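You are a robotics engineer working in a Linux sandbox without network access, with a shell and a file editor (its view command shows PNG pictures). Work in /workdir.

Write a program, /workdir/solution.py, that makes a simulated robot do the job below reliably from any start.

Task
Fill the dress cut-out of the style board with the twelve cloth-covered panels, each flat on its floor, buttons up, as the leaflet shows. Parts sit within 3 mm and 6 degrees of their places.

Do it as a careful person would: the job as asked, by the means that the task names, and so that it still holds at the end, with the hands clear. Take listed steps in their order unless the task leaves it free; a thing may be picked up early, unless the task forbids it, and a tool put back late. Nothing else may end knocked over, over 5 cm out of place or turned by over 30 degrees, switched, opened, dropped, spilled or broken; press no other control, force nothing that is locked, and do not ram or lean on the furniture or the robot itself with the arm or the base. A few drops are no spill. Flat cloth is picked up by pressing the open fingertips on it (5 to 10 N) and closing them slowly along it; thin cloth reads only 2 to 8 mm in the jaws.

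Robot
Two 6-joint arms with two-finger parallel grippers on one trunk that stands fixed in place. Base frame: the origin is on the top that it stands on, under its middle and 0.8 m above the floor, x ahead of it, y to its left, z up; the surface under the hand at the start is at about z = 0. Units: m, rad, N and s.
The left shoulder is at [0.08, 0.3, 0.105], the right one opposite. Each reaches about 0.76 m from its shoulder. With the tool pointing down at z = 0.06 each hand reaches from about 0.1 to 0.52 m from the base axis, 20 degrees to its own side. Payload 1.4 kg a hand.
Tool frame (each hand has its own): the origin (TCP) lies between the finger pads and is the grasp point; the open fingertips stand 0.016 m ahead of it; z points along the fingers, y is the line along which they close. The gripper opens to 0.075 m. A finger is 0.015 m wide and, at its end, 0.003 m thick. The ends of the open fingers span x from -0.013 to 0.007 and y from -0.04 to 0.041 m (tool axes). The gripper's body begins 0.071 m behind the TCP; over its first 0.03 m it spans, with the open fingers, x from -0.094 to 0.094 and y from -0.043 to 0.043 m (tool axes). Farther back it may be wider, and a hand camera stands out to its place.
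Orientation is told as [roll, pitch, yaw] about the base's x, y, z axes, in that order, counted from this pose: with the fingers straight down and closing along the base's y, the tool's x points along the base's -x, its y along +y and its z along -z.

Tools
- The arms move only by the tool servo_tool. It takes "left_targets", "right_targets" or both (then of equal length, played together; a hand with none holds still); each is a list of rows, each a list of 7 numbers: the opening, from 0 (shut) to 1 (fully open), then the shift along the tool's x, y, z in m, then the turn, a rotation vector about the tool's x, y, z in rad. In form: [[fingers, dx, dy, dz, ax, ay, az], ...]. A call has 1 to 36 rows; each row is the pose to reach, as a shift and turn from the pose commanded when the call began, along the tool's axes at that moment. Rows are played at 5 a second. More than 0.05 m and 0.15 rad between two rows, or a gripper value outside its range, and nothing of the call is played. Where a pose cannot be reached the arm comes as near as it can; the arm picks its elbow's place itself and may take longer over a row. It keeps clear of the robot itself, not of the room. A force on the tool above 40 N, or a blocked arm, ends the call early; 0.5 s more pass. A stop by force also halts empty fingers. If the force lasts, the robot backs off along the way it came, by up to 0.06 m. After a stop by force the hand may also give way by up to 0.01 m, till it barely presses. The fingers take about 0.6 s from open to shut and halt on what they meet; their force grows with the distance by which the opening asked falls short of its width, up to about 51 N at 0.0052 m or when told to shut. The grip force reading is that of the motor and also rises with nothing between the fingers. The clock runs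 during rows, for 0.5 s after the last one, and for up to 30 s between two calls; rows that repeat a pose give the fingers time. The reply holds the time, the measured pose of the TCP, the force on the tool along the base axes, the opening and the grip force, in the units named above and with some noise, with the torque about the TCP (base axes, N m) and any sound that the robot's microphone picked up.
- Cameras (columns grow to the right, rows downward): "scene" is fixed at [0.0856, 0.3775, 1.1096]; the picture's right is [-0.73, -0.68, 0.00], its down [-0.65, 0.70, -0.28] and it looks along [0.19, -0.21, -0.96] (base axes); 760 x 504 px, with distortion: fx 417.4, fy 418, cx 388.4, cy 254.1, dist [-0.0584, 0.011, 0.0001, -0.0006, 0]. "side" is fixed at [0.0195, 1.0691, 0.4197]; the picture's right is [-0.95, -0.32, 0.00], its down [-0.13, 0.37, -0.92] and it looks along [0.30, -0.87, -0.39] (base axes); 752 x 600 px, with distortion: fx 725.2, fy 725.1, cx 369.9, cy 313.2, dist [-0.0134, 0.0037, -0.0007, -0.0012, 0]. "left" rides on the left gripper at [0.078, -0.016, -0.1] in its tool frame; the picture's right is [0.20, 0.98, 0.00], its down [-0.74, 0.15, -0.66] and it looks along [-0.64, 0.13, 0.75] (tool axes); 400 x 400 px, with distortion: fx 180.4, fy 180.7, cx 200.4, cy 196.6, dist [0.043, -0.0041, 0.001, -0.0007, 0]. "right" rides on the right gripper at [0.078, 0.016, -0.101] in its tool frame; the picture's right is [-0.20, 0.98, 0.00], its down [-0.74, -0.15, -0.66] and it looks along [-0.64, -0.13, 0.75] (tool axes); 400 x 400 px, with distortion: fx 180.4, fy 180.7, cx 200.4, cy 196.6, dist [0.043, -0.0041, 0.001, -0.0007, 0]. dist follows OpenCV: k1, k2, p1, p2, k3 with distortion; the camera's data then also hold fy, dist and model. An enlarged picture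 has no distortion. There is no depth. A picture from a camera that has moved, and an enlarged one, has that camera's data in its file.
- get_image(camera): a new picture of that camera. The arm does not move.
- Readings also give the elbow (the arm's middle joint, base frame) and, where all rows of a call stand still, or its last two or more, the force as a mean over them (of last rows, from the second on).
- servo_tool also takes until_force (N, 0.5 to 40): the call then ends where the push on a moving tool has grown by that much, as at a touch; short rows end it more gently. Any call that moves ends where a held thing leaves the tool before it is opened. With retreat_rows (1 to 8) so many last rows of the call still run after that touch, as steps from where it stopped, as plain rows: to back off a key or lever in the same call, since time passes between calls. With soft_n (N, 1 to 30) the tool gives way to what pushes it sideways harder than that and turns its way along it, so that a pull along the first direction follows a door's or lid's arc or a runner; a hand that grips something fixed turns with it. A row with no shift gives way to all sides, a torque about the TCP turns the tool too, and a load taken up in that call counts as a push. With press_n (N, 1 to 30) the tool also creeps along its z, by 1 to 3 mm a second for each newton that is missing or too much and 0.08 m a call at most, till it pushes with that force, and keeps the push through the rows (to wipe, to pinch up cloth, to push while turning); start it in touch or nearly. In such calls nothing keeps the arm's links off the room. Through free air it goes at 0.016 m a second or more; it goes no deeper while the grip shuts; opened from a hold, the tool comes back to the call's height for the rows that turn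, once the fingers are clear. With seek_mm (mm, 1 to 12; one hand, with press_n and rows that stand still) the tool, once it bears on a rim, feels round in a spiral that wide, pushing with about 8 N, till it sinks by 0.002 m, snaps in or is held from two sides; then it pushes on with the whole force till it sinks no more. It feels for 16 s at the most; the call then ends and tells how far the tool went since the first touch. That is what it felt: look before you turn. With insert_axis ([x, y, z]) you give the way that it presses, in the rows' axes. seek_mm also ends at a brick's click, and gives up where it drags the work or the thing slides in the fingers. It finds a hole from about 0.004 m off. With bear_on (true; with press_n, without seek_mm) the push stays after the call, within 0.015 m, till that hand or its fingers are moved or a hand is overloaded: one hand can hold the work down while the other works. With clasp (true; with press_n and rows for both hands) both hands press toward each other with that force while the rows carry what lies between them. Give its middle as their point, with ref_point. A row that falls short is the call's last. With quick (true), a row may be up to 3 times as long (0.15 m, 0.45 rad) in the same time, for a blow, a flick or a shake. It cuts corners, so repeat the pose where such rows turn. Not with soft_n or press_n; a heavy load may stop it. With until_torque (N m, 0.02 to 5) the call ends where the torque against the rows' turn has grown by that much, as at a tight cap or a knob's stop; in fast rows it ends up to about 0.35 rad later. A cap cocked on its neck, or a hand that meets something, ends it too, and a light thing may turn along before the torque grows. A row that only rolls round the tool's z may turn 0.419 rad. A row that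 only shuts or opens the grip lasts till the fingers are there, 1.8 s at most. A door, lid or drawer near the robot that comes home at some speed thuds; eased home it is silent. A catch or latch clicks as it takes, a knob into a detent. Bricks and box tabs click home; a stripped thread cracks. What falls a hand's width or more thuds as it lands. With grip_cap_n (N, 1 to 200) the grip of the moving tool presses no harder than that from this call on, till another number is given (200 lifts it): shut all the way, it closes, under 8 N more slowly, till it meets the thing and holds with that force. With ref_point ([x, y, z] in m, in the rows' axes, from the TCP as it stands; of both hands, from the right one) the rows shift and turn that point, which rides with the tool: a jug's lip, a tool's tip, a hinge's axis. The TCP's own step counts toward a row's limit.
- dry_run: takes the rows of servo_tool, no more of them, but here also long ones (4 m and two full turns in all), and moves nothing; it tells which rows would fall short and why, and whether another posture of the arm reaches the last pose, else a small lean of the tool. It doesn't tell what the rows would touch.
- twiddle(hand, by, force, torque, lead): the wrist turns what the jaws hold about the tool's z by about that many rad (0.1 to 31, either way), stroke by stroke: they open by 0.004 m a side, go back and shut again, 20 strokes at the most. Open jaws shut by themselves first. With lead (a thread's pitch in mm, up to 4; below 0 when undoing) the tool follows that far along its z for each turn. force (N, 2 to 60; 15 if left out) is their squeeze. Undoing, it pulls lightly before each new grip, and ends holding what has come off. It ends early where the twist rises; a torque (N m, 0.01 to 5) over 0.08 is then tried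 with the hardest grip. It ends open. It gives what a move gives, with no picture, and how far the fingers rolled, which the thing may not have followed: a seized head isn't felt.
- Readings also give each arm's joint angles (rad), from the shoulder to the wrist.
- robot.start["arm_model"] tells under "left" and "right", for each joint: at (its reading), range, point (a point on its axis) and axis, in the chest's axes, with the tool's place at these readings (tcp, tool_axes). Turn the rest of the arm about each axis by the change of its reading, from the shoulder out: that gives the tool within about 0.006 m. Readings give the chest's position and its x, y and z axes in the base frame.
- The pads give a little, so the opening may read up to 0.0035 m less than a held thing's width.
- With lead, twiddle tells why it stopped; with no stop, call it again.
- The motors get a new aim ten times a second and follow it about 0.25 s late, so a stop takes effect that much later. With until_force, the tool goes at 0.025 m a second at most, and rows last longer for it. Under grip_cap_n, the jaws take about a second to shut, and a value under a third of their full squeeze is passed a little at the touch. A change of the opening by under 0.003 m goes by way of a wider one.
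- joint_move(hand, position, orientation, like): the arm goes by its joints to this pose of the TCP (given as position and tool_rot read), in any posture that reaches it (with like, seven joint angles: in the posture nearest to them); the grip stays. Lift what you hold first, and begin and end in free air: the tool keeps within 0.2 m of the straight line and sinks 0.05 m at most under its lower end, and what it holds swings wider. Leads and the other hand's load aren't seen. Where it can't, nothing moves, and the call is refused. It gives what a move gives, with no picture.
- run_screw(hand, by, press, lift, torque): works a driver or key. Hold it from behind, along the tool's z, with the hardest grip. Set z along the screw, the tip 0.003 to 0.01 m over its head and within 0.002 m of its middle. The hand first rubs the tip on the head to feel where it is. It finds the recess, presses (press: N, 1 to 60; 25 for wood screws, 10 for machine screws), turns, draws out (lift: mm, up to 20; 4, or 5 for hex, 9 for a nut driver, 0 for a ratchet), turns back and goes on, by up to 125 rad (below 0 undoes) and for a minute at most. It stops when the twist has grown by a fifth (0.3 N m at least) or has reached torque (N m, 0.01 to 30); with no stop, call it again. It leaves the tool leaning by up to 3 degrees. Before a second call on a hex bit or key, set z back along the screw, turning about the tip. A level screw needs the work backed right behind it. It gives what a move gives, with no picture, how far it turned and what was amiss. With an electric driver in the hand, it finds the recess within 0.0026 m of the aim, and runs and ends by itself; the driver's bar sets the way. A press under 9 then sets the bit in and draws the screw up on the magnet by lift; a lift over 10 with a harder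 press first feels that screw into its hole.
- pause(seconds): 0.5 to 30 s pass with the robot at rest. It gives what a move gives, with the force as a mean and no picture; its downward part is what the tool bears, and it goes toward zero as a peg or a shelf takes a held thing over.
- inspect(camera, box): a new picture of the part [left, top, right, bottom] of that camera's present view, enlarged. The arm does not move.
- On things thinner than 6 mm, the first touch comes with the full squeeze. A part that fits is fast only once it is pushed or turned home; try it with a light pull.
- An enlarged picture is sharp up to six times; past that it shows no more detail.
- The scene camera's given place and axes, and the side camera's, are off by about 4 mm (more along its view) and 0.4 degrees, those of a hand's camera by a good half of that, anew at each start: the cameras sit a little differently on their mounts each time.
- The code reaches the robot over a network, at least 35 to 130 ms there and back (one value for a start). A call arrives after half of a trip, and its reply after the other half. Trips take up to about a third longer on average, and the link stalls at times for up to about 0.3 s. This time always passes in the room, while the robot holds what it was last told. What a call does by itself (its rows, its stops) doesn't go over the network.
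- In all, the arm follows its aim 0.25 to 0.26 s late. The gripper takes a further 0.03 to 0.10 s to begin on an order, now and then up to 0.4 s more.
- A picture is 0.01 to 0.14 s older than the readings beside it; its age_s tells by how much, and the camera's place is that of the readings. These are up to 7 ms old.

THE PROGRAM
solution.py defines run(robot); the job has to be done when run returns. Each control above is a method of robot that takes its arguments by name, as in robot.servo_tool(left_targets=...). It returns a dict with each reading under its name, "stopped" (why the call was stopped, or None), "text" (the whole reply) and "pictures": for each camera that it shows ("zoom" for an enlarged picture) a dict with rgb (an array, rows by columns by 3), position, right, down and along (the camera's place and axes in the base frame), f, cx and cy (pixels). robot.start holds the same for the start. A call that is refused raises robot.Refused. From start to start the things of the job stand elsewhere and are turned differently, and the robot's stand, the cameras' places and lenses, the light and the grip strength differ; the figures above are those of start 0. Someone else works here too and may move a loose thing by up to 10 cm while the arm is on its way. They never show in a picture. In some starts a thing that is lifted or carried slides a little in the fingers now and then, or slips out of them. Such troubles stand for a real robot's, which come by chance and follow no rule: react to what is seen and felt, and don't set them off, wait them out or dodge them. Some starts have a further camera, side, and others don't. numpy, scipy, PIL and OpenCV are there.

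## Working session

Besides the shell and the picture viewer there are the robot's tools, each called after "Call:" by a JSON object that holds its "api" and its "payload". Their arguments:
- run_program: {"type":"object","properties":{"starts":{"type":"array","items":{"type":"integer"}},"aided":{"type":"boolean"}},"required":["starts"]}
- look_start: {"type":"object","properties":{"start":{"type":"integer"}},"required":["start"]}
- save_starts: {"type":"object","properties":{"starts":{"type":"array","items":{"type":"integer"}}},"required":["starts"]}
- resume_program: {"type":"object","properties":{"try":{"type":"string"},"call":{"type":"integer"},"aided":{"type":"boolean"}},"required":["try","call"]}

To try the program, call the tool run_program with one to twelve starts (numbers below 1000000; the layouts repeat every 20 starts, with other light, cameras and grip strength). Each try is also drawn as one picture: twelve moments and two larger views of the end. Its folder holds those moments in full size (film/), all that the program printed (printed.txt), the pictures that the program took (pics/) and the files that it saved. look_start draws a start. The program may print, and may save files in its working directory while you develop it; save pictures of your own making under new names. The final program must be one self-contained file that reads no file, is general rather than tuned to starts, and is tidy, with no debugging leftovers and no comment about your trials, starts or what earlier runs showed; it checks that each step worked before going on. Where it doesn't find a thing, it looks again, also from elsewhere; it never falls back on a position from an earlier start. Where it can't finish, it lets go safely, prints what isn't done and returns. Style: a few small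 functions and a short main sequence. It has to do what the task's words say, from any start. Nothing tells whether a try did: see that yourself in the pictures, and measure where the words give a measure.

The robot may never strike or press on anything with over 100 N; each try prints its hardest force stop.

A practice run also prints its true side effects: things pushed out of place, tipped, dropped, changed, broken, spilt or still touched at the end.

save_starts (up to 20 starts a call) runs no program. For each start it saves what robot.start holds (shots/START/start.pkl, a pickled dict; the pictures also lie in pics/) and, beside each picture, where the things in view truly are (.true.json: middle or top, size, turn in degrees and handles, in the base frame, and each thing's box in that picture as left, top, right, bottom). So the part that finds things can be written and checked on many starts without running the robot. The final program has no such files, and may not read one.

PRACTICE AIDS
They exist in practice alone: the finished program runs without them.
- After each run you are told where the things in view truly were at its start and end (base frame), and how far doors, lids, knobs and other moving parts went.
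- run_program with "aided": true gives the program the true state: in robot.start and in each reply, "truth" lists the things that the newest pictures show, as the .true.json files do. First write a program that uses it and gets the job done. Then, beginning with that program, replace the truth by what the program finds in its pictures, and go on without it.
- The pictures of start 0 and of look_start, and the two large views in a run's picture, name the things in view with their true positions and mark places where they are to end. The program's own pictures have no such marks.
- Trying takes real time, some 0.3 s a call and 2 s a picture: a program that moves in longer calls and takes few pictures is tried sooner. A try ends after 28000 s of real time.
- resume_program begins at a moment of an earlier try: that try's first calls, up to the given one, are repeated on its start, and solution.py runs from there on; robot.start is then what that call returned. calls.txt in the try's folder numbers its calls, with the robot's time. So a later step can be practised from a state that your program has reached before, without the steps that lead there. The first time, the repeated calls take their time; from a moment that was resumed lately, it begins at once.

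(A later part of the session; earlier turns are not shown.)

```bash
cd /workdir; cat src/a*.py src/b*.py
```

```text
"""Fill the dress cut-out of the style board with its twelve panels, in the leaflet's order.

Lengths are in mm and poses are 4 x 4 matrices. A panel's frame lies on its top face under the
button; the board's frame lies in the middle of its top face, with y toward the neckline.
"""
from collections import namedtuple
from contextlib import suppress
from functools import lru_cache

import cv2
import numpy as np
from numpy.linalg import inv, norm
from scipy.ndimage import gaussian_filter1d, map_coordinates
from scipy.optimize import linprog
from scipy.spatial.transform import Rotation

# ---------------------------------------------------------------- poses

def pose(shift=(0, 0, 0), turn=(0, 0, 0)):
    """Pose from a shift and a rotation vector or matrix."""
    result = np.eye(4)
    result[:3, :3] = turn if np.ndim(turn) == 2 else Rotation.from_rotvec(turn).as_matrix()
    result[:3, 3] = shift
    return result


def twist(frame):
    """A pose's shift and rotation vector as six numbers."""
    return np.r_[frame[:3, 3], Rotation.from_matrix(frame[:3, :3]).as_rotvec()]


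def apart(first, second, weights):
    return norm(twist(inv(first) @ second) * weights)


def apply(frame, points):
    return np.asarray(points) @ frame[:3, :3].T + frame[:3, 3]


def up(height):
    return pose((0, 0, height))


def spin(angle):
    return pose(turn=(0, 0, angle))


def heading(frame):
    return np.arctan2(frame[1, 0], frame[0, 0])


def slope(frame):
    return np.arccos(np.clip(frame[2, 2], -1, 1))


def levelled(frame, height):
    return pose((*frame[:2, 3], height)) @ spin(heading(frame))


def at_height(points, height):
    return np.c_[points, np.full(len(points), height)]


def mirrored(outline):
    return [(-x, y) for x, y in reversed(outline)]


def normals(outline):
    """Outward normals of an anticlockwise polygon's sides."""
    sides = np.roll(outline, -1, 0) - outline
    return sides[:, ::-1] * (1, -1) / norm(sides, axis=1, keepdims=True)


def gap(first, second):
    """The distance between two convex polygons across a side; below 0 where they overlap."""
    return max(((b[:, None] - a) * normals(a)).sum(2).min(0).max() for a, b in ((first, second), (second, first)))


class Setback(Exception):
    """A step didn't work."""


# ---------------------------------------------------------------- the dress

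BOARD_TOP, CUT_DEPTH, THICK, BUTTON_RADIUS, BUTTON_TOP = 21.0, 7.0, 15.0, 8.0, 15.0
HALF_DRESS = [(96, -139), (60, -87), (52, -21), (68, -21), (34, 24), (34, 46), (46, 91),
              (88, 71), (105, 109), (52, 133), (22, 139)]
DRESS = np.array(HALF_DRESS + [(0, 106)] + mirrored(HALF_DRESS), float)
CARD = np.array([(120, -160), (120, 160), (-120, 160), (-120, -160)], float)
WALL_PLAY, PANEL_PLAY = 0.2, 0.5    # the cut-out is this much larger, a panel this much smaller

BODICE = [(0, 46), (34, 46), (46, 91), (52, 133), (22, 139), (0, 106)]
SLEEVE = [(46, 91), (88, 71), (105, 109), (52, 133)]
PEPLUM = [(0, -21), (68, -21), (34, 24), (0, 24)]
GORE = [(21, -87), (60, -87), (52, -21), (16, -21)]
FLOUNCE = [(0, -139), (96, -139), (60, -87), (0, -87)]
LEAFLET = {
    "pink bodice": mirrored(BODICE), "yellow bodice": BODICE,
    "green sleeve": mirrored(SLEEVE), "blue sleeve": SLEEVE,
    "purple waistband": [(-34, 24), (34, 24), (34, 46), (-34, 46)],
    "orange peplum": mirrored(PEPLUM), "teal peplum": PEPLUM,
    "blue gore": mirrored(GORE), "green gore": GORE,
    "red gore": [(-21, -87), (21, -87), (16, -21), (-16, -21)],
    "yellow flounce": mirrored(FLOUNCE), "pink flounce": FLOUNCE,
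}

REPEAT = 21.25    # the prints repeat on one staggered lattice over the whole dress
DYES = dict(pink=(228, 90, 146), yellow=(228, 186, 35), green=(40, 135, 75), blue=(40, 72, 170),
            purple=(95, 45, 135), orange=(228, 108, 35), teal=(25, 135, 135), red=(195, 40, 45),
            white=(238, 235, 220), ink=(50, 40, 40))


def rings(x, y, lean):
    """A motif is a list of signed distances, one for each dye, drawn over one another."""
    r = np.hypot(x, y)
    return [r - 7.5, r - 5.25, r - 2.7]


def fan(x, y, lean):
    r, angle = np.hypot(x, y), abs(np.arctan2(x, y))
    return [np.maximum(r - 8.95, r * (angle - np.radians(a))) for a in (70, 50, 30, 10)] + [r - 2.55]


def leaf(x, y, lean):
    along, across = (x + lean * y) / np.sqrt(2), abs(y - lean * x) / np.sqrt(2)
    blade = (across - 3.85 * (1 - (along / 9.3) ** 2)) / np.hypot(1, 0.089 * along)
    return [np.maximum(blade, -across - 0.1), np.hypot(abs(x) - REPEAT / 2, y) - 1.6]


def diamond(x, y, lean):
    d = 0.781 * abs(x) + 0.625 * abs(y)
    return [d - 5.08, d - 2.65]


PRINTS = dict(pink=(rings, "yellow pink white"), teal=(rings, "yellow teal pink"),
              yellow=(fan, "red red red red green"), orange=(fan, "blue blue blue blue white"),
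              green=(leaf, "yellow orange"), red=(leaf, "white yellow"),
              blue=(diamond, "orange white"), purple=(diamond, "yellow white"))


def cloth(colour, x, y, step):
    """The printed cloth of a ground colour at the dress coordinates x, y."""
    motif, dyes = PRINTS[colour]
    row = np.round((y - 1) / REPEAT)
    shapes = motif((x + (row + 1) * REPEAT / 2) % REPEAT - REPEAT / 2, y - 1 - row * REPEAT, row % 2 * 2 - 1)
    image = np.zeros((*x.shape, 3)) + DYES[colour]
    for shape, dye in zip(shapes, dyes.split()):
        for distance, paint in ((shape, dye), (abs(shape) - 0.3, "ink")):
            image += np.clip(0.5 - distance / step, 0, 1)[..., None] * (DYES[paint] - image)
    return np.float32(image)


class Panel:
    def __init__(self, name):
        self.name, self.colour = name, name.split()[0]
        moments = cv2.moments(np.float32(LEAFLET[name]))
        middle = np.array([moments["m10"], moments["m01"]]) / moments["m00"]
        self.outline = LEAFLET[name] - middle
        self.seat = pose((*middle, THICK - CUT_DEPTH))    # its place, in the board's frame
        self.laid = None     # where it was last seen in the cut-out, in the board's frame
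        self.loose = None    # where it was last seen elsewhere, in the base frame
        self.attempts = 0

    @lru_cache(maxsize=None)
    def face(self, step):
        """The top face on a grid: points, colours and which points lie clear of the edge."""
        (x0, y0), (nx, ny) = self.outline.min(0), np.int32(np.ptp(self.outline, axis=0) / step)
        fine = round(step / 0.25)
        x, y = np.meshgrid(x0 + 0.25 * np.arange(nx * fine), y0 + 0.25 * np.arange(ny * fine))
        image = cloth(self.colour, x + self.seat[0, 3], y + self.seat[1, 3], 0.25)
        points, image = (cv2.resize(a, (nx, ny), interpolation=cv2.INTER_AREA) for a in (np.dstack([x, y]), image))
        outside = ((points[:, :, None] - self.outline) * normals(self.outline)).sum(3).max(2)
        return points, image, outside < -1.8

    def corners(self, frame):
        """Where the corners of the underside lie, seen from above."""
        return apply(frame, at_height(self.outline, -THICK))[:, :2]

    def solids(self, frame, depth=THICK):
        """Corners of the body, down to the depth, and of the button."""
        angles = np.arange(12) * np.pi / 6
        circle = BUTTON_RADIUS * np.c_[np.cos(angles), np.sin(angles)]
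        body = np.r_[at_height(self.outline, 0), at_height(self.outline, -depth)]
        button = np.r_[at_height(circle * 1.12, 0), at_height(circle * 1.12, 13), at_height(circle * 0.7, BUTTON_TOP)]
        return [apply(frame, body), apply(frame, button)]

    def sits(self, frame):
        """Whether the panel, at this pose in the board's frame, lies on the floor at its place."""
        miss = twist(inv(self.seat) @ frame)
        return norm(miss[:2]) < 3 and abs(miss[5]) < np.radians(6) and miss[2] < 2.5 and slope(frame) < 0.06

# ---------------------------------------------------------------- seeing

def camera_frame(picture):
    axes = np.array([picture["right"], picture["down"], picture["along"]]).T
    return pose(1000 * np.array(picture["position"]), Rotation.from_matrix(axes).as_matrix())


class View:
    """A picture, the pose of its camera and the convex solids that stand in its way."""

    def __init__(self, picture, frame=None, blockers=()):
        self.picture, self.rgb = picture, np.float32(picture["rgb"])
        self.lens = np.array([[picture["f"], 0, picture["cx"]], [0, picture["f"], picture["cy"]], [0, 0, 1]])
        self.frame = camera_frame(picture) if frame is None else frame
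        self.blockers = list(blockers)

    def eye(self, frame):
        return (inv(frame) @ self.frame)[:3, 3]

    def project(self, points):
        rays = apply(inv(self.frame), points) @ self.lens.T
        return rays[..., :2] / np.maximum(rays[..., 2:], 1)

    def clear(self, solids=(), margin=3):
        """1 for each pixel that no solid covers."""
        mask = np.ones(self.rgb.shape[:2], np.float32)
        for solid in [*self.blockers, *solids]:
            cv2.fillConvexPoly(mask, cv2.convexHull(np.int32(self.project(solid) * 8)), 0, shift=3)
        return cv2.erode(mask, np.ones((2 * margin + 1,) * 2), borderValue=0)

    def flatten(self, image, frame, corner, shape, step):
        """The image as it lies on a grid in the frame's xy plane."""
        pixels = step * self.lens[0, 0] / norm(self.eye(frame))
        if pixels > 1.3:
            image = cv2.GaussianBlur(image, (0, 0), 0.4 * np.sqrt(pixels ** 2 - 1))
        grid = np.array([[step, 0, corner[0]], [0, step, corner[1]], [0, 0, 1]])
        warp = self.lens @ (inv(self.frame) @ frame)[:3, [0, 1, 3]] @ grid
        return cv2.warpPerspective(image, warp, (int(shape[1]), int(shape[0])),
                                   flags=cv2.WARP_INVERSE_MAP | cv2.INTER_LINEAR)


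def blur(image, sigma):
    return cv2.GaussianBlur(image, (0, 0), sigma)


def hue(rgb):
    """Two colour coordinates that shadows leave alone; grey is 0."""
    return np.float32(rgb @ [[1, 0.5], [-1, 0.5], [0, -1]] / (rgb.sum(-1, keepdims=True) + 15))


def detail(rgb, mask, sigma):
    """The band-passed logarithm of the masked image, with brightness played down."""
    weight = np.float32(np.dstack([mask] * 3))
    level = np.log(blur(rgb * weight, sigma) / (blur(weight, sigma) + 1e-6) + 0.12 * rgb[mask].mean())
    level -= 0.6 * level.mean(2, keepdims=True)
    level -= blur(level * weight, 4 * sigma) / (blur(weight, 4 * sigma) + 1e-6)
    return level / (level[mask].std() + 1e-6)


def best_match(image, template, mask=None):
    """Highest correlation of the template in the image, and the column and row of its corner."""
    scores = cv2.matchTemplate(image, template, cv2.TM_CCOEFF_NORMED, mask=mask)
    scores[~(abs(scores) <= 1)] = 0
    _, score, _, place = cv2.minMaxLoc(scores)
    return score, np.array(place)


Fit = namedtuple("Fit", "frame doubt score")


def doubt_of(across, height, tilt, turn):
    """A pose's covariance from its standard deviations."""
    return np.diag(np.square([across, across, height, tilt, tilt, turn]))


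ANY_POSE, FLAT, ROUGHLY = doubt_of(30, 20, 0.15, 0.5), doubt_of(30, 5, 0.01, 0.5), doubt_of(4, 1.5, 0.007, 0.02)


def pose_step(view, frame, points, gradients, errors, guess, doubt):
    """One Gauss-Newton step from errors, in standard deviations, at points of the frame's xy plane."""
    eye, (x, y), (gx, gy) = view.eye(frame), points.T, gradients.T
    gz = (gx * (x - eye[0]) + gy * (y - eye[1])) / eye[2]
    jacobian = np.c_[gx, gy, gz, gz * y, -gz * x, gy * x - gx * y]
    remaining = inv(jacobian.T @ jacobian + inv(doubt))
    step = remaining @ (jacobian.T @ errors + inv(doubt) @ twist(inv(frame) @ guess))
    return frame @ pose(step[:3], step[3:]), remaining


def visible_face(view, panel, frame, step):
    points, _, inner = panel.face(step)
    clear = view.clear(panel.solids(frame)[1:])
    return inner & (view.flatten(clear, frame, points[0, 0], inner.shape, step) > 0.9)


def fit_panel(view, panel, guess, doubt):
    """Align the panel's print with the picture. The score is the correlation reached."""
    frame = guess
    for step in (2, 1, 0.5):
        points, model, _ = panel.face(step)
        for _ in range(8):
            mask = visible_face(view, panel, frame, step)
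            if mask.sum() * step ** 2 < 150 or view.eye(frame)[2] < 5:
                return Fit(guess, doubt, 0)
            wanted = detail(model, mask, np.hypot(1.6, 0.25 / step))
            seen = detail(view.flatten(view.rgb, frame, points[0, 0], mask.shape, step), mask, 1.6)
            score = float(np.mean(wanted[mask] * seen[mask]))
            slopes = np.stack(np.gradient((wanted + seen) / 2, step, axis=(1, 0)), -1)[mask]
            errors = (wanted - seen)[mask]
            power = np.square(errors).mean(1, keepdims=True)
            weight, last = 1 / (1 + power / (3 * power.mean())) / (12 * errors.std()), frame
            frame, remaining = pose_step(view, frame, np.repeat(points[mask], 3, 0),
                                         (slopes * weight[..., None]).reshape(-1, 2),
                                         (errors * weight).ravel(), guess, doubt)
            if norm(twist(inv(last) @ frame) * (1, 1, 0.3, 10, 10, 30)) < 0.08 * step:
                break
    return Fit(frame, remaining, score)


def match_panel(view, panel, guesses, reach, turns, step=2):
    """Slide the panel's colours round each guess at each of the turns. Gives the best fits, best first."""
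    points, model, inner = panel.face(step)
    clear, pad, found = view.clear(margin=1)[..., None], round(reach / step), []
    colours = hue(view.rgb) * clear + hue(model)[inner].mean(0) * (1 - clear)
    for frame in (guess @ spin(turn) for guess in guesses for turn in turns):
        eye = view.eye(frame)
        mask = inner & (norm(points + 8 * eye[:2] / eye[2], axis=2) > BUTTON_RADIUS + 1)
        area = view.flatten(colours, frame, points[0, 0] - pad * step, np.add(mask.shape, 2 * pad), step)
        score, place = best_match(blur(area, 0.6), blur(hue(model), 0.7), np.float32(mask))
        found.append((score, frame @ pose((*(place - pad) * step, 0))))
    return [frame for _, frame in sorted(found, key=lambda item: -item[0])]


def distinct(frames, count, weights):
    """The first so many poses that differ from each other by more than 10 weighted mm."""
    kept = []
    for frame in frames:
        if len(kept) < count and all(apart(other, frame, weights) > 10 for other in kept):
            kept.append(frame)
    return kept


def agreement(view, panel, frame):
    """How well the colours agree with the print all over the face and end at its outline, from 0 to 1."""
    points, model, inner = panel.face(1)
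    mask = visible_face(view, panel, frame, 1)
    if mask.sum() < 0.25 * inner.sum():
        return 0
    wanted = hue(blur(model, 0.8))[mask]
    seen = hue(blur(view.flatten(view.rgb, frame, points[0, 0], mask.shape, 1), 0.6))[mask]
    if norm(np.median(seen - wanted, axis=0)) > 0.2:
        return 0
    around = view.clear(panel.solids(frame), 1) > view.clear(panel.solids(frame), 6)
    spill = np.sum(norm(hue(view.rgb[around]) - np.median(seen, 0), axis=1) < 0.12) / (around.sum() + 1)
    wanted, seen = wanted - wanted.mean(0), seen - seen.mean(0)
    return float((wanted * seen).sum() / (norm(wanted) * norm(seen) + 1e-6)) * (1 - min(spill, 0.15))


def find_panel(view, panel, guesses, reach, turns, doubt):
    """The panel's pose within reach of one of the guesses; None if it isn't there."""
    best, least = None, 0.66
    for frame in distinct(match_panel(view, panel, guesses, reach, turns), 4, (1, 1, 1, 30, 30, 30)):
        frame, _, score = fit_panel(view, panel, frame, doubt)
        score *= agreement(view, panel, frame)
        if score > least:
            best, least = frame, score
    log('   find', panel.name, least)
    return best


@lru_cache(maxsize=None)
def board_edges():
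    """Points along the rim of the cut-out, and the ways from dark to light there."""
    spots = [(a + t * (b - a) / norm(b - a) + WALL_PLAY * normal, normal)
             for a, b, normal in zip(DRESS, np.roll(DRESS, -1, 0), normals(DRESS))
             for t in np.arange(2.5, norm(b - a) - 2.5, 1.5)]
    return np.array(spots).swapaxes(0, 1)


def edge_offsets(view, frame, reach, solids):
    """For each visible edge point: its index, how far off the picture shows it, and if it shows at all."""
    points, ways = board_edges()
    offsets = np.linspace(-reach - 1, reach + 1, 61)
    probes = (points[:, None] + offsets[:, None] * ways[:, None]).reshape(-1, 2)
    pixels = view.project(apply(frame, at_height(probes, 0))).T[::-1].reshape(2, len(points), -1)
    index = np.flatnonzero(map_coordinates(view.clear(solids, 4), pixels[:, :, 30], order=1) > 0.99)
    profiles = map_coordinates(view.rgb.min(2), pixels[:, index], order=1, mode="nearest")
    spacing = offsets[1] - offsets[0]
    rise = gaussian_filter1d(profiles, max(0.35 / spacing, 1), axis=1, order=1)
    peak = rise[:, 1:-1].argmax(1) + 1
    before, at, after = (rise[np.arange(len(peak)), peak + k] for k in (-1, 0, 1))
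    shift = offsets[peak] + spacing * np.clip((after - before) / (4 * at - 2 * before - 2 * after + 1e-9), -1, 1)
    return index, shift, (at / spacing > 0.08 * profiles.max(1)) & (abs(shift) < reach)


def fit_board(view, guess, doubt, solids, reaches):
    """Align the board's edges with the picture. The score is the share of edge points met."""
    (points, ways), frame = board_edges(), guess
    for reach in reaches:
        index, shift, shows = edge_offsets(view, frame, reach, solids(frame))
        if shows.sum() < 12:
            return Fit(guess, doubt, 0)
        spots, way = points[index][shows], ways[index][shows]
        rays = apply(frame, at_height(spots + shift[shows, None] * way, 0))
        for spread in reach * np.array([1, 0.5, 0.3, 0.2, 0.2]):
            eye, ends = view.eye(frame), apply(inv(frame), rays)
            hits = eye[:2] + (ends[:, :2] - eye[:2]) * eye[2] / (eye[2] - ends[:, 2:])
            errors = ((hits - spots) * way).sum(1)
            weight = 1 / (1 + (errors / spread) ** 2) / (0.6 * reach)
            frame, remaining = pose_step(view, frame, spots, way * weight[:, None], errors * weight, guess, doubt)
    return Fit(frame, remaining, np.sum(abs(errors) < 0.5) / (len(index) + 8))


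def match_board(view, guess, reach, turns, step=3):
    """Slide the board's light top and dark cut-out round the guess at each of the turns."""
    corner, pad, found = CARD.min(0) - 4 * step, round(reach / step), []
    model = np.zeros(np.int32(-2 * corner[::-1] / step), np.float32)
    for outline, level in ((CARD * 1.04, -0.5), (CARD, 1), (DRESS, -1)):
        cv2.fillPoly(model, [np.int32((outline - corner) / step * 8)], level, shift=3)
    model -= blur(model, 5)
    layers = np.dstack([np.log(view.rgb.min(2) + 10), view.clear()])
    for turn in turns:
        frame = guess @ spin(turn)
        light, clear = cv2.split(view.flatten(layers, frame, corner - pad * step, np.add(model.shape, 2 * pad), step))
        clear = np.float32(clear > 0.95)
        light = np.clip(light - blur(light * clear, 5) / (blur(clear, 5) + 1e-6), -0.3, 0.3) * clear
        _, score, _, place = cv2.minMaxLoc(cv2.matchTemplate(light, model, cv2.TM_CCORR))
        found.append((score, frame @ pose((*(np.array(place) - pad) * step, 0))))
    return max(found, key=lambda item: item[0])[1]


FINGER = [(16, -4, 5.5, 2.6), (14.5, -7, 7, 3), (-10, -28, 7, 6.5), (-52, -75, 7, 21), (-71, -94, 7, 24)]


def hand_solids(opening):
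    """Convex pieces of the hand in the tool frame; FINGER lists z, least x, most x and thickness."""
    body = [(x, y, z) for x in (-94, 7) for y in (-48, 48) for z in (-64, -100)]
    fingers = [[(x, side * (opening / 2 + y), z) for z, *span, thick in FINGER[k:k + 2] for x in span for y in (0, thick)]
               for side in (-1, 1) for k in range(len(FINGER) - 1)]
    return [np.array(solid) for solid in [body, *fingers]]


def mount_from_fingers(pictures, mount, opening):
    """The hand camera's true pose in the tool frame, from where the two fingertips stay dark in all pictures."""
    view = View(pictures[0], mount, hand_solids(opening))
    seen = np.log(np.float32([picture["rgb"] for picture in pictures]).max((0, 3)) + 10)
    seen, drawn = (np.pad(image, 60, mode="edge") for image in (seen, blur(view.clear(margin=0), 1)))
    across, sums, scores = 0, 0, []
    for side in (-1, 1):
        tip = np.array([6.5, side * (opening / 2 + 1.5), 13])
        pixel = view.project(tip)
        x, y = np.int32(pixel) + 60
        score, place = best_match(seen[y - 50:y + 54, x - 50:x + 50], drawn[y - 16:y + 20, x - 16:x + 16])
        ray = mount[:3, :3] @ inv(view.lens) @ (*(pixel + place - 34), 1)
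        off_ray = np.eye(3) - np.outer(ray, ray) / (ray @ ray)
        across, sums = across + off_ray, sums + off_ray @ tip
        scores.append(score)
    place = np.linalg.solve(across, sums)
    log('mount', place - mount[:3, 3], scores)
    return pose(place, mount[:3, :3]) if min(scores) > 0.75 and norm(place - mount[:3, 3]) < 9 else mount
```

```bash
cd /workdir; cat src/c*.py src/d*.py
```

```text
# ---------------------------------------------------------------- the arms

DOWN = pose(turn=(0, np.pi, 0))
SHOULDER, LINKS, FORE_BEND, TOOL = 20.0, np.array([264.1, 252.3, 74.0]), 0.2403, (43.9, 0, 166.4)
LIMITS = np.array([(-2.2, 2.2), (-1.53, 2.05), (0.55, 3.05), (-1.53, 1.53), (-1.53, 1.53), (-2.05, 2.05)])
DEAD_BAND = np.array([2.5, 3, 2.7, 8, 1, 8]) / 1000
FULL_OPENING, EASE = 75, (0.4, 0.15, 0.05, 0.015, 0)
WIDE, MEDIUM, CLOSE = (0, 0, 400, 400), (55, 15, 345, 305), (100, 80, 300, 280)


def forward(joints):
    """The tool's pose, from the arm's base."""
    angles = np.cumsum(joints[1:4]) - (0, FORE_BEND, 0)
    wrist = pose((SHOULDER + LINKS @ np.sin(angles), 0, LINKS @ np.cos(angles)),
                 Rotation.from_euler("YXZ", [angles[2], *joints[4:]]).as_matrix())
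    return spin(joints[0]) @ wrist @ pose(TOOL)


def backward(frames):
    """The joint angles for one or many tool poses. Out of reach, the elbow's lies beyond its limit."""
    x, y, z, _ = (frames @ (*np.negative(TOOL), 1)).T
    swing = np.arctan2(y, x)
    ahead, left, upward = (frames[..., row, :].T for row in range(3))
    ahead, aside = np.cos(swing) * ahead + np.sin(swing) * left, np.cos(swing) * left - np.sin(swing) * ahead
    pitch = np.pi - np.arctan2(ahead[2], -upward[2])
    out, high = np.hypot(x, y) - SHOULDER - LINKS[2] * np.sin(pitch), z - LINKS[2] * np.cos(pitch)
    bend = np.arccos(np.clip((out ** 2 + high ** 2 - LINKS[:2] @ LINKS[:2]) / (2 * LINKS[0] * LINKS[1]), -1, 1))
    lean = np.arctan2(out, high) - np.arctan2(LINKS[1] * np.sin(bend), LINKS[0] + LINKS[1] * np.cos(bend))
    return np.array([swing, lean, bend + FORE_BEND, pitch - lean - bend - FORE_BEND,
                     np.arcsin(-aside[2]), np.arctan2(aside[0], aside[1])]).T


def slack(joints):
    return np.minimum(joints - LIMITS[:, 0], LIMITS[:, 1] - joints)


class Arm:
    """One arm. It learns by how much its joints and its base are off from what the motors tell."""

    def __init__(self, robot, hand):
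        self.robot, self.hand, self.reply = robot, hand, robot.start
        self.base = 1000 * np.add(robot.start["arm_model"][hand]["point"][0][:2] + [0], robot.start["chest position"])
        self.error, self.spread = np.zeros(9), np.diag(np.square([0.01, 0.015, 0.02, 0.06, 0.06, 0.06, 20, 20, 10]))
        self.mount = inv(self.frame()) @ camera_frame(robot.start["pictures"][hand])
        self.opening, self.lead, self.calibrated = FULL_OPENING, np.zeros(6), False
        self.taken = self.held = None    # the pose of a panel in the fingers: at the grasp, and as last seen

    def reading(self, name):
        return np.array(self.reply[f"{self.hand}_{name}"])

    def joints(self):
        axes = Rotation.from_euler("xyz", self.reading("tool_rot")).as_matrix()
        return backward(pose(1000 * self.reading("position") - self.base, axes) @ DOWN)

    def frame(self, joints=None, change=0):
        """Where the tool truly is, as far as is known."""
        joints, error = self.joints() if joints is None else joints, self.error + change
        return pose(self.base + error[6:]) @ forward(joints + error[:6])

    def joints_for(self, frame):
        return backward(pose(-self.base - self.error[6:]) @ frame) - self.error[:6]

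    def stance(self, swing, out, height, roll=0):
        """A pose that is easy to take: so far out in this direction, with the fingers down and a little ahead."""
        tool = spin(swing) @ pose((out, 0, height - self.base[2]), (0, -(out / 830) ** 2, 0)) @ DOWN
        return self.frame(backward(tool) + (0, 0, 0, 0, 0, roll))

    def learn(self, seen, known):
        """Kalman update from a thing that the hand's camera shows at one pose and that lies at another."""
        frame = self.frame()
        miss = twist(inv(frame) @ known @ inv(seen) @ frame)
        slopes = np.array([twist(inv(frame) @ self.frame(change=step)) for step in 1e-4 * np.eye(9)]).T / 1e-4
        gain = self.spread @ slopes.T @ inv(slopes @ self.spread @ slopes.T + np.diag([6] * 3 + [1e-4] * 3))
        self.error, self.spread = self.error + gain @ miss, self.spread - gain @ slopes @ self.spread

    def play(self, postures, **options):
        """Go through the joint angles, five a second, leading each joint by what its friction holds back."""
        for first in range(0, len(postures), 36):
            last = self.joints()
            here, rows = inv(forward(last + self.lead)), []
            for posture in postures[first:first + 36]:
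                self.lead, last = np.clip(self.lead + 5 * (posture - last), -DEAD_BAND, DEAD_BAND), posture
                step = twist(here @ forward(posture + self.lead)) / (1000, 1000, 1000, 1, 1, 1)
                rows.append([self.opening / FULL_OPENING, *step.tolist()])
            try:
                self.reply = self.robot.servo_tool(**{f"{self.hand}_targets": rows}, **options)
            except self.robot.Refused as refusal:
                raise Setback(f"a move was refused: {refusal}")
            log('      call', len(rows), list(options), [l for l in self.reply['text'].split('\n') if not l.startswith(('left', 'right', 'chest'))], self.reading("force"), 'dq', 1000 * (self.joints() - last), 'q', last)
            if self.reply["stopped"]:
                raise Setback(f"the {self.hand} arm stopped: {self.reply['stopped']}")

    def move(self, *frames, speed, **options):
        """Take the tool through the poses in steps of at most so many mm, and ease it to rest."""
        steps = [self.joints()]
        for posture in map(self.joints_for, frames):
            change = abs(posture - steps[-1])
            count = int(max(change @ (650, 550, 450, 250, 200, 50) / speed, change.sum() / 0.14)) + 1
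            steps += list(np.linspace(steps[-1], posture, count + 1)[1:])
        if slack(steps[-1]).min() < -0.2:
            raise Setback(f"the {self.hand} arm doesn't reach there")
        self.play(steps[1:-1] + [steps[-1] + rest * (steps[-2] - steps[-1]) for rest in EASE], **options)

    def grip(self, opening):
        self.opening = opening
        self.play([self.joints()] * 2)

    def width(self):
        return 1000 * float(self.reading("grip_width"))

    def holds(self):
        return 8 < self.width() < 22

    def picture(self, box):
        return self.robot.inspect(camera=self.hand, box=list(box))["pictures"]["zoom"]

    def look(self, box=WIDE):
        frame = self.frame()
        return View(self.picture(box), frame @ self.mount, [apply(frame, solid) for solid in hand_solids(self.width())])

# ---------------------------------------------------------------- finding things

LOOSE_TOP = THICK + 4.5    # between a panel on the table and one on a tray
PLAY = doubt_of(0.8, 0.2, 0.004, 0.012)    # of a panel in the cut-out
NEAR_BY = [(6, 4, 2, 1, 1)]    # how far off an edge is sought, round by round
FROM_AFAR = [first + NEAR_BY[0] for first in ((), (12, 8), (20, 16, 12, 12, 8), (24, 20, 16, 16, 12, 8))]
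ALL_ROUND, NEARLY = np.radians(np.arange(0, 360, 10)), np.radians([-10, -5, 0, 5, 10])
CRUISE, NEAREST = 92, 240    # the hand's least height on its way, and how near to its base it dodges
PARKED, SWEEPS = dict(left=1.85, right=-0.4), dict(left=(1.2, 0.6, 0.2, -0.4, -1.0), right=(-0.2, 0.25, 0.7, 1.15))
BEHIND = pose((0, 185, -BOARD_TOP))    # the leaflet's foot, from the board as it lay at first


class SceneCamera:
    def __init__(self, robot):
        self.robot, self.first = robot, View(robot.start["pictures"]["scene"])

    def look(self, box=None):
        box = box or [0, 0, *self.first.rgb.shape[1::-1]]
        return View(self.robot.inspect(camera="scene", box=box)["pictures"]["zoom"])


def close_up(camera, overview, frame, radius):
    """The camera's enlarged view of a place in its overview."""
    size, depth = np.array(overview.rgb.shape[1::-1]), (inv(overview.frame) @ frame)[2, 3]
    half = min(radius * overview.lens[0, 0] / max(depth, 1), size.min() / 2)
    middle = np.clip(overview.project(frame[:3, 3]), half, size - half)
    return camera.look(np.int32(np.r_[middle - half, middle + half]).tolist())


def board_anywhere(view):
    return match_board(view, pose((400, 120, BOARD_TOP)), 390, np.radians(np.arange(0, 360, 3)))


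def board_near(view, guess):
    return match_board(view, guess, 120, np.radians(np.arange(-30, 31, 3)))


class Table:
    """The robot's arms and cameras, and where things were last seen."""

    def __init__(self, robot):
        self.scene, self.arms = SceneCamera(robot), [Arm(robot, hand) for hand in ("right", "left")]
        self.panels = [Panel(name) for name in LEAFLET]
        self.board, self.board_found = board_anywhere(self.scene.first), False
        self.leaflet = self.board @ BEHIND

    def laid(self):
        return [panel for panel in self.panels if panel.laid is not None]

    def covers(self, board):
        """The solids of the laid panels, as far as they hide the rim of the cut-out."""
        return [solid for panel in self.laid() for solid in panel.solids(board @ panel.laid, 1)]


def travel(table, arm, goal):
    """Take the hand over the things on the table and round the front of the leaflet."""
    start, way = arm.frame(), []
    first, last = arm.joints(), arm.joints_for(goal)
    for share in np.linspace(0, 1, 2 + int(norm((goal - start)[:3, 3]) / 30))[1:-1]:
        frame = arm.frame(first + share * (last - first))
        frame[2, 3] = max(CRUISE, start[2, 3] + share * (goal - start)[2, 3])
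        while (np.all(abs((inv(table.leaflet) @ frame)[:2, 3] - (0, 130)) < (290, 200))
               and norm(frame[:2, 3] - arm.base[:2]) > NEAREST):
            frame[:2, 3] += 0.02 * (arm.base[:2] - frame[:2, 3])
        way.append(frame)
    arm.move(*way, goal, speed=48)


def park(table, but=None):
    """Take the arms off to their sides."""
    for arm in table.arms:
        goal = arm.stance(PARKED[arm.hand], 270, 120)
        if arm is not but and norm((goal - arm.frame())[:3, 3]) > 50:
            travel(table, arm, goal)


def viewpoints(table):
    """Cameras to search with: the fixed one, then each hand's as it goes over its side of the table."""
    park(table)
    yield table.scene
    for out, height, order in ((390, 165, 1), (230, 125, -1)):
        for arm in table.arms[::order]:
            park(table, but=arm)
            arm.opening = FULL_OPENING
            for swing in SWEEPS[arm.hand][::order]:
                travel(table, arm, arm.stance(swing, out, height))
                yield arm


def with_panel(view, board, panel):
    """The board's fit, made better by the print of a panel in it, and that panel's pose if it shows there."""
    steps = [pose(*step.reshape(2, 3)) for step in 1e-4 * np.eye(6)]
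    lever = np.array([twist(inv(panel.laid) @ step @ panel.laid) for step in steps]).T / 1e-4
    guess, doubt = board.frame @ panel.laid, lever @ board.doubt @ lever.T + PLAY
    fit = fit_panel(view, panel, guess, doubt)
    miss, gain = twist(inv(guess) @ fit.frame), board.doubt @ lever.T @ inv(doubt)
    score = fit.score * agreement(view, panel, fit.frame)
    if fit.score: log('     mark', panel.name, fit.score, score, miss * DEG, float(miss @ inv(doubt) @ miss))
    if fit.score < 0.8 or miss @ inv(doubt) @ miss > 40:
        return board, None
    frame = board.frame @ pose(*(gain @ miss).reshape(2, 3))
    return Fit(frame, board.doubt + gain @ (fit.doubt - doubt) @ gain.T, max(board.score, score)), fit.frame


def see_board(table, view, guess, doubt, searches):
    """The board's pose near a guess, from its rim and the laid panels; None if it doesn't show there."""
    fits = [fit_board(view, guess, doubt, table.covers, reaches) for reaches in searches]
    board, shown = max(fits, key=lambda fit: fit.score), {}
    log('     rim', board.score, twist(inv(guess) @ board.frame) * DEG)
    if board.score < 0.45:
        board = Fit(guess, doubt, 0)
    for panel in sorted(table.laid(), key=lambda p: norm(view.eye(guess @ p.laid))):
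        board, shown[panel] = with_panel(view, board, panel)
    for panel, frame in shown.items():
        if frame is not None and panel.sits(inv(board.frame) @ frame):
            panel.laid = levelled(inv(board.frame) @ frame, panel.seat[2, 3])
    table.fit = board  # log
    return board.frame if board.score > 0.45 else None


def find_board(table):
    """Look for the board where it was, then all over the table, from one viewpoint after another."""
    for camera in viewpoints(table):
        overview = camera.look()
        for guess in (table.board, board_anywhere(overview)):
            frame = see_board(table, close_up(camera, overview, guess, 190), guess, ANY_POSE, FROM_AFAR)
            if frame is not None:
                log('board scene', camera is table.scene, table.fit.score, twist(frame) * DEG)
                table.board, table.board_found = levelled(frame, BOARD_TOP), True
                table.leaflet = board_near(table.scene.first, table.board) @ BEHIND
                return
    raise Setback("the board can't be found")


def find_loose(table, camera, overview, panel):
    """Look for a panel all over the table; from so far its height and tilt can't be told."""
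    tiles = [pose((x, y, LOOSE_TOP)) for x in (200, 600) for y in (-280, 120, 520)]
    for spot in distinct(match_panel(overview, panel, tiles, 280, ALL_ROUND, 3), 6, (0.3, 0.3, 0, 0, 0, 0)):
        found = find_panel(close_up(camera, overview, spot, 100), panel, [spot], 36, ALL_ROUND, ANY_POSE)
        if found is not None:
            height = LOOSE_TOP + 16 * np.all(abs((inv(table.board) @ found)[:2, 3]) < CARD[1])
            ray = (found - overview.frame)[:3, 3]
            log('loose', panel.name, twist(found) * DEG, slope(found) * 57.3)
            return levelled(pose(ray * (height - found[2, 3]) / ray[2]) @ found, height)
    return None


def find_panels(table, wanted):
    """Look for the panels whose place isn't known, till the wanted one shows."""
    for camera in viewpoints(table):
        overview = camera.look()
        for panel in table.panels:
            if panel.laid is None and panel.loose is None:
                panel.loose = find_loose(table, camera, overview, panel)
        if wanted.loose is not None:
            return
    raise Setback("it can't be found")


def board_from_hand(table, view, doubt=ROUGHLY, searches=NEAR_BY):
    """The board's pose in a hand camera's view, even if it has been moved."""
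    board = see_board(table, view, table.board, doubt, searches)
    if board is None:
        board = see_board(table, view, board_near(view, table.board), FLAT + doubt, FROM_AFAR)
    table.board_found = board is not None
    if board is None:
        raise Setback("the board doesn't show")
    return board


def calibrate(table, arm):
    """Learn the camera's place from the fingertips, and the arm's error from the board as two cameras see it."""
    park(table, but=arm)
    arm.grip(FULL_OPENING)
    fingers, looks = [arm.picture(CLOSE)], 0
    for x, y, roll in ((0, -60, 0), (50, 10, -0.6), (-50, 10, 0.6), (0, -100, 0.3), (60, -30, 0)):
        way = apply(table.board, (x, y, 0))[:2] - arm.base[:2]
        travel(table, arm, arm.stance(np.arctan2(way[1], way[0]), np.clip(norm(way) - 20, 280, 480), 135, roll))
        fingers.append(arm.picture(CLOSE))
        with suppress(Setback):
            seen = board_from_hand(table, arm.look(), ANY_POSE, FROM_AFAR)
            log('calib', twist(inv(table.board) @ seen) * DEG)
            arm.learn(seen, table.board)
            log('error', arm.error * ([57.3] * 6 + [1] * 3))
            looks += 1
        if looks == 3:
            break
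    arm.mount, arm.calibrated = mount_from_fingers(fingers, arm.mount, arm.width()), True
```

```bash
cd /workdir; cat src/e*.py src/f*.py dev/x0.py; cat dev/mk.sh dev/ed.py
```

```text
# ---------------------------------------------------------------- choosing arm and grasp

def grasp_at(tilt, azimuth):
    """The tool's pose in the frame of a panel that it holds by the button, leaning back by the tilt."""
    height = 4 + 5.5 * np.cos(tilt) + 7 * abs(np.sin(tilt))
    return up(height) @ spin(azimuth) @ pose(turn=(0, -tilt, 0)) @ DOWN @ up(-10.5)


TILTS = np.radians([-8, 0, 8, 16, 22, 28, 34, 39, 44, 48, 52, 56])
GRASPS = np.array([[grasp_at(tilt, azimuth) for azimuth in ALL_ROUND] for tilt in TILTS])
RESTS = [pose((x, y, THICK)) for x in (-95, 95) for y in (25, -55)]    # on the board, beside the cut-out
MAST = np.array([40, 0])


def above(tool):
    return up(35) @ tool @ up(-20)


def hand_is_clear(table, arm, tools):
    """Whether hand and camera keep off the robot's bases, the things on the table and the leaflet."""
    camera = (tools @ (*1.12 * arm.mount[:3, 3], 1))[..., :3]
    clear = camera[..., 2] > 30
    for foot in (MAST, *(other.base[:2] for other in table.arms)):
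        clear &= norm(camera[..., :2] - foot, axis=-1) > 90
    for frame, radius in [(table.board, 220)] + [(p.loose, 80) for p in table.panels if p.loose is not None]:
        clear &= (camera[..., 2] > 65) | (norm(camera[..., :2] - frame[:2, 3], axis=-1) > radius)
    for corner in (arm.mount[:3, 3] * 1.3, (-94, -45, -71), (-94, 45, -71), (-130, 0, -175)):
        x, y, z, _ = np.moveaxis(inv(table.leaflet) @ tools @ (*corner, 1), -1, 0)
        clear &= (abs(x) > 230) | (y < 0.5 * z - 10)
    return clear


def effort(table, arm, frame):
    """How awkward each grasp of a panel at this pose is; infinite where it can't be made."""
    cost = 4 * TILTS[:, None] ** 2
    for tools in (frame @ GRASPS, above(frame @ GRASPS)):
        joints = arm.joints_for(tools)
        room = slack(joints)
        strain = (3 * np.exp(-abs(room) / 0.1) + 400 * np.maximum(0.04 - room, 0)).sum(-1)
        fine = (room.min(-1) > -0.12) & (joints[..., 0] * np.sign(arm.base[1]) > -1.2)
        cost = np.where(fine & hand_is_clear(table, arm, tools), cost + strain, np.inf)
    return cost + joints[..., 4] ** 2 + 0.1 * joints[..., 5] ** 2


def is_free(table, panel, rest):
    """Whether the panel can lie at this place on the board with room between it and the others."""
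    places = [(p, p.laid) for p in table.laid()]
    places += [(p, inv(table.board) @ p.loose) for p in table.panels if p.loose is not None and p is not panel]
    return all(gap(panel.corners(rest), other.corners(place)) > 7 for other, place in places)


def routes(table, panel, hops):
    """Ways to the seat with at most so many rests: (effort by grasp, arm, where to put the panel next)."""
    found = [(effort(table, arm, table.board @ panel.seat) + np.where(TILTS < 0.6, 8 * TILTS ** 2, np.inf)[:, None],
              arm, panel.seat) for arm in table.arms]
    if hops:
        onward = routes(table, panel, hops - 1)
        onward = {arm: np.min([cost for cost, other, _ in onward if other is arm], 0) for arm in table.arms}
        for rest in RESTS:
            unturned = {arm: effort(table, arm, table.board @ rest) for arm in table.arms}
            for k, turn in enumerate(ALL_ROUND):
                if is_free(table, panel, rest @ spin(turn)):
                    there = {arm: np.roll(cost, -k, 1) for arm, cost in unturned.items()}
                    later = 3 + min((there[arm] + onward[arm]).min() for arm in table.arms)
                    found += [(there[arm] + later, arm, rest @ spin(turn)) for arm in table.arms]
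    return found


def plan(table, panel, frame):
    """The arm, the grasp and the place on the board for the next move of a panel that lies at this pose."""
    here = {arm: effort(table, arm, frame) for arm in table.arms}
    cost, arm, place = min(((cost + here[arm], arm, place) for cost, arm, place in routes(table, panel, 2)),
                           key=lambda route: route[0].min())
    if np.isinf(cost.min()):
        raise Setback("it is out of reach")
    index = np.unravel_index(cost.argmin(), cost.shape)
    log('plan', panel.name, arm.hand, 'seat' if place is panel.seat else place[:2, 3], 'tilt', round(TILTS[index[0]] * 57.3), float(cost.min()), arm.joints_for(frame @ GRASPS[index]), arm.joints_for(table.board @ place @ GRASPS[index]))
    return arm, GRASPS[index], place

# ---------------------------------------------------------------- picking and laying

OPEN, AJAR, HOVER = 36, 25, CUT_DEPTH + 2.5
EDGE_ON = 45    # a hand's camera can't make out a print from less than this height over it
IN_HAND, LYING = doubt_of(2, 1.5, 0.015, 0.1), doubt_of(4, 1, 0.01, 0.1)
TIPS = [np.eye(4)] + [pose(turn=(0.3 * np.cos(a), 0.3 * np.sin(a), 0)) for a in ALL_ROUND[::9]]


def spot(arm, panel, guess):
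    """A panel's pose as the hand's camera shows it: at the guess, else moved, raised or tipped."""
    view = arm.look(MEDIUM)
    seen = find_panel(view, panel, [guess], 36, NEARLY, ANY_POSE)
    if seen is None:
        guesses = [levelled(guess, height) @ tip for height in (LOOSE_TOP, LOOSE_TOP + 25) for tip in TIPS]
        return find_panel(arm.look(), panel, guesses, 110, ALL_ROUND, ANY_POSE)
    free, flat = fit_panel(view, panel, seen, ANY_POSE), fit_panel(view, panel, levelled(seen, seen[2, 3]), FLAT)
    log(' spot', slope(free.frame) * 57.3, free.score, slope(flat.frame) * 57.3, flat.score)
    return flat.frame if flat.score > free.score - 0.02 else free.frame


def pick(table, arm, panel, grasp):
    """Look at a loose panel from above, take it by its button and lift it."""
    arm.opening, expected = OPEN, panel.loose
    travel(table, arm, above(expected @ grasp))
    panel.loose = spot(arm, panel, expected)
    if panel.loose is None or apart(expected, panel.loose, (1, 1, 0.5, 150, 150, 100)) > 35:
        raise Setback("it isn't where it was")
    log(' seen', twist(inv(expected) @ panel.loose) * DEG, panel.loose[2, 3])
    near = up(max(15, EDGE_ON + 5 - (grasp @ arm.mount)[2, 3]))
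    arm.move(up(30) @ panel.loose @ grasp, near @ panel.loose @ grasp, speed=25)
    seen, _, score = fit_panel(arm.look(CLOSE), panel, panel.loose, ROUGHLY)
    log(' near', twist(inv(panel.loose) @ seen) * DEG, score)
    if score < 0.7:
        raise Setback("it doesn't show between the fingers")
    arm.move(up(10) @ seen @ grasp, seen @ grasp, speed=12)
    log(' at', twist(inv(seen @ grasp) @ arm.frame()) * DEG)
    arm.grip(0)
    log(' grip', arm.width(), arm.reading("finger_force"))
    if not arm.holds():
        raise Setback("the fingers don't hold its button")
    arm.held = arm.taken = inv(arm.frame()) @ seen
    arm.move(up(12) @ seen @ grasp, above(seen @ grasp), speed=25)


def see_held(arm, view, panel):
    """The held panel's pose; it may have slid in the fingers."""
    if not arm.holds():
        raise Setback("it has slipped out of the fingers")
    guess = arm.frame() @ arm.taken
    if view.eye(guess)[2] < EDGE_ON:
        return guess
    fit = fit_panel(view, panel, guess, IN_HAND)
    if fit.score < 0.85 or apart(guess, fit.frame, (1, 1, 1, 100, 100, 20)) > 6:
        found = find_panel(view, panel, [guess @ tip for tip in TIPS], 16, 3 * NEARLY, ANY_POSE)
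        log('   SLID', fit.score, twist(inv(guess) @ fit.frame) * DEG, found is not None and twist(inv(guess) @ found) * DEG)
        if found is not None and fit_panel(view, panel, found, IN_HAND).score > fit.score:
            arm.taken = inv(arm.frame()) @ found
            return found
    if fit.score < 0.7:
        raise Setback("it doesn't show in the fingers")
    return fit.frame


def sight(table, arm, panel):
    """Where the held panel is, in the board's frame."""
    view, tool = arm.look(MEDIUM), arm.frame()
    frame = see_held(arm, view, panel)
    change = twist(inv(tool @ arm.held) @ frame) * DEG  # log
    arm.held = inv(tool) @ frame
    view.blockers += panel.solids(frame, np.clip(frame[2, 3] - BOARD_TOP - 9, 1, 12))
    board = board_from_hand(table, view)
    arm.learn(board, levelled(board, BOARD_TOP))
    moved = twist(inv(table.board) @ board) * DEG  # log
    table.board = levelled(arm.frame() @ inv(tool) @ board, BOARD_TOP)
    log('  sight', twist(inv(panel.seat) @ inv(board) @ frame) * DEG, 'held', change.round(1), arm.width(), 'board', moved.round(1), table.fit.score)
    return inv(board) @ frame


def shift(arm, now, *targets, speed):
    """Move the held panel from where it was sighted through poses in the board's frame."""
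    board = arm.frame() @ arm.held @ inv(now)
    arm.move(*(board @ target @ inv(arm.held) for target in targets), speed=speed)


def bring(table, arm, panel, target, within):
    """Correct the held panel's pose by sight till it is near the target. Gives where it is."""
    for _ in range(5):
        now = sight(table, arm, panel)
        if apart(target, now, (1, 1, 0.3, 30, 30, 50)) < within:
            return now
        shift(arm, now, up(8) @ target, target, speed=25)
    raise Setback("it can't be brought over its place")


def lower(arm, rows=16):
    """Let the held panel sink straight down till it bears lightly."""
    down = arm.frame()[:3, :3].T @ (0, 0, -1)
    arm.play([arm.joints()] * rows, press_n=3, insert_axis=down.tolist())


def way_in(table, panel):
    """The shortest step aside from its seat that gives a panel room to pass the laid ones."""
    others = [p.corners(p.laid) for p in table.laid()]

    def merit(step):
        return min([5] + [gap(panel.corners(step @ panel.seat), other) for other in others]) - norm(step[:2, 3]) / 20

    return max((pose((r * np.cos(a), r * np.sin(a), 0)) for r in (0, 4, 7, 12, 25, 45) for a in ALL_ROUND), key=merit)


def settle(table, arm, panel, hover):
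    """Line the panel up just over the card and lower it; it is only steered in the air. True once it sits."""
    lowered = False
    for _ in range(8):
        now = sight(table, arm, panel)
        height = (now - panel.seat)[2, 3]
        if lowered: log(' LOWERED', panel.name, panel.sits(now))
        if lowered and panel.sits(now):
            return True
        if height > THICK - 1.5 or apart(hover, now, (1, 1, 0, 50, 50, 50)) > 6:
            break
        lowered = not lowered and (height < CUT_DEPTH - 1.5 or apart(hover, now, (1, 1, 0, 10, 10, 40)) < 1.3)
        if lowered:
            lower(arm)
        else:
            shift(arm, now, up(max(HOVER - height, 0)) @ now, up(2.5) @ hover, hover, speed=4)
    shift(arm, now, up(30) @ now, speed=15)
    return False


def insert(table, arm, panel):
    """Come down beside the laid panels, slide up to them over the card and sink into the cut-out."""
    hover = up(HOVER) @ panel.seat
    for _ in range(3):
        aside = way_in(table, panel) @ hover
        now = bring(table, arm, panel, up(25) @ aside, 4)
        shift(arm, now, up(10) @ aside, up(2) @ aside, up(2) @ hover, hover, speed=8)
        if settle(table, arm, panel, hover):
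            return
    raise Setback("it doesn't go in")


def rest_at(table, arm, panel, place):
    """Put the held panel down on the card, for a new grasp."""
    now = bring(table, arm, panel, up(35) @ place, 14)
    shift(arm, now, up(25) @ place, up(5) @ place, speed=15)
    lower(arm)


def release(arm, panel, loose):
    arm.held, panel.loose = None, loose
    arm.grip(AJAR)
    arm.move(up(15) @ arm.frame(), above(arm.frame()), speed=25)


def confirm(table, arm, panel):
    """See from the hand above it that a panel sits at its place."""
    view, panel.laid, panel.loose = arm.look(MEDIUM), None, None
    rest_of_view = View(view.picture, view.frame, view.blockers + panel.solids(table.board @ panel.seat, 1))
    board = board_from_hand(table, rest_of_view)
    frame, _, score = fit_panel(view, panel, board @ panel.seat, LYING)
    log(' LEFT', panel.name, twist(inv(board @ panel.seat) @ frame) * DEG)
    if score < 0.75 or not panel.sits(inv(board) @ frame):
        raise Setback(f"the {panel.name} hasn't stayed at its place")
    panel.laid = levelled(inv(board) @ frame, panel.seat[2, 3])


def still_sits(view, board, panel):
    frame = find_panel(view, panel, [board @ panel.seat], 6, [0], doubt_of(4, 0.5, 0.005, 0.1))
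    log('CHECK', panel.name, frame is not None and twist(inv(board @ panel.seat) @ frame) * DEG)
    return frame is not None and panel.sits(inv(board) @ frame)


def check_all(table):
    """With the hands clear, see that the laid panels still sit; a hand takes a closer look where in doubt."""
    park(table)
    view = close_up(table.scene, table.scene.first, table.board, 190)
    board = see_board(table, view, table.board, FLAT, FROM_AFAR)
    for panel in table.laid():
        if board is None or not still_sits(view, board, panel):
            arm, grasp, _ = plan(table, panel, table.board @ panel.seat)
            park(table, but=arm)
            travel(table, arm, above(table.board @ panel.seat @ grasp))
            confirm(table, arm, panel)


def rise(arm):
    arm.move(up(max(0, CRUISE - arm.frame()[2, 3])) @ arm.frame(), speed=20)


def put_back(table, arm, panel):
    back = panel.loose @ inv(arm.held)
    rise(arm)
    travel(table, arm, above(back))
    arm.move(up(8) @ back, speed=15)


def recover(table, arm, panel):
    """Back out after a setback: a panel that is still held is set down, if it can be where it was taken."""
    if arm.held is not None:
        with suppress(Setback):
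            if arm.holds():
                put_back(table, arm, panel)
        with suppress(Setback):
            if arm.holds():
                lower(arm, 36)
        arm.held = panel.loose = None
    with suppress(Setback):
        arm.grip(AJAR)
        rise(arm)


def move_on(table, panel):
    """Take a loose panel to its seat, or to a rest on the way there."""
    if not table.board_found:
        find_board(table)
    for arm in table.arms:
        if not arm.calibrated:
            calibrate(table, arm)
    if panel.loose is None:
        find_panels(table, panel)
    arm, grasp, place = plan(table, panel, panel.loose)
    park(table, but=arm)
    pick(table, arm, panel, grasp)
    travel(table, arm, above(table.board @ place @ grasp))
    if place is panel.seat:
        insert(table, arm, panel)
        release(arm, panel, None)
        confirm(table, arm, panel)
    else:
        rest_at(table, arm, panel, place)
        release(arm, panel, table.board @ place)


def next_panel(table):
    return next((panel for panel in table.panels if panel.laid is None and panel.attempts < 8), None)


def run(robot):
    table = Table(robot)
    setbacks = 0  # log
    while panel := next_panel(table):
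        panel.attempts += 1
        try:
            move_on(table, panel)
            if not next_panel(table):
                check_all(table)
        except Setback as setback:
            print(f"{panel.name}: {setback}")
            log('SETBACK', panel.name, setback)
            for arm in table.arms:
                recover(table, arm, panel)
            setbacks += 1  # log
            if setbacks > 6: break  # log
    with suppress(Setback):
        park(table)
    missing = [panel.name for panel in table.panels if panel.laid is None]
    print("Not in place: " + ", ".join(missing) if missing else "All twelve panels sit in the cut-out.")
import pickle
np.set_printoptions(precision=2,suppress=True,linewidth=200)
DEG=np.array([1,1,1,57.3,57.3,57.3])
def truth_pose(t):
    T=pose([t['centre'][0]*1e3,t['centre'][1]*1e3,t['foot_top_z'][0]*1e3])@spin(np.radians(t['yaw']))
    if t['name'].startswith('dress'): return T@up(21)
    o=Panel(t['name'][:-6]).outline; return T@pose([*-(o.max(0)+o.min(0))/2,THICK])
import time
def log(*a):
    with open('log.txt','a') as f: print(*[round(x,2) if isinstance(x,float) else x for x in a],file=f)
#!/bin/sh
cd /workdir; cat "$@" > solution.py; python3 -c "import ast;ast.parse(open('solution.py').read())"
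def sub(f,a,b,n=1):
    s=open(f).read(); assert s.count(a)>=1,(f,a); open(f,'w').write(s.replace(a,b) if n==0 else s.replace(a,b,n))
def swap(f,first,next_,new):
    s=open(f).read(); i=s.index(first); j=s.index(next_,i+1) if next_ else len(s); open(f,'w').write(s[:i]+new+s[j:])
A,B,C,D,E,F=('/workdir/src/'+n+'.py' for n in 'a_model b_vision c_arm d_table e_plan f_job'.split())
```

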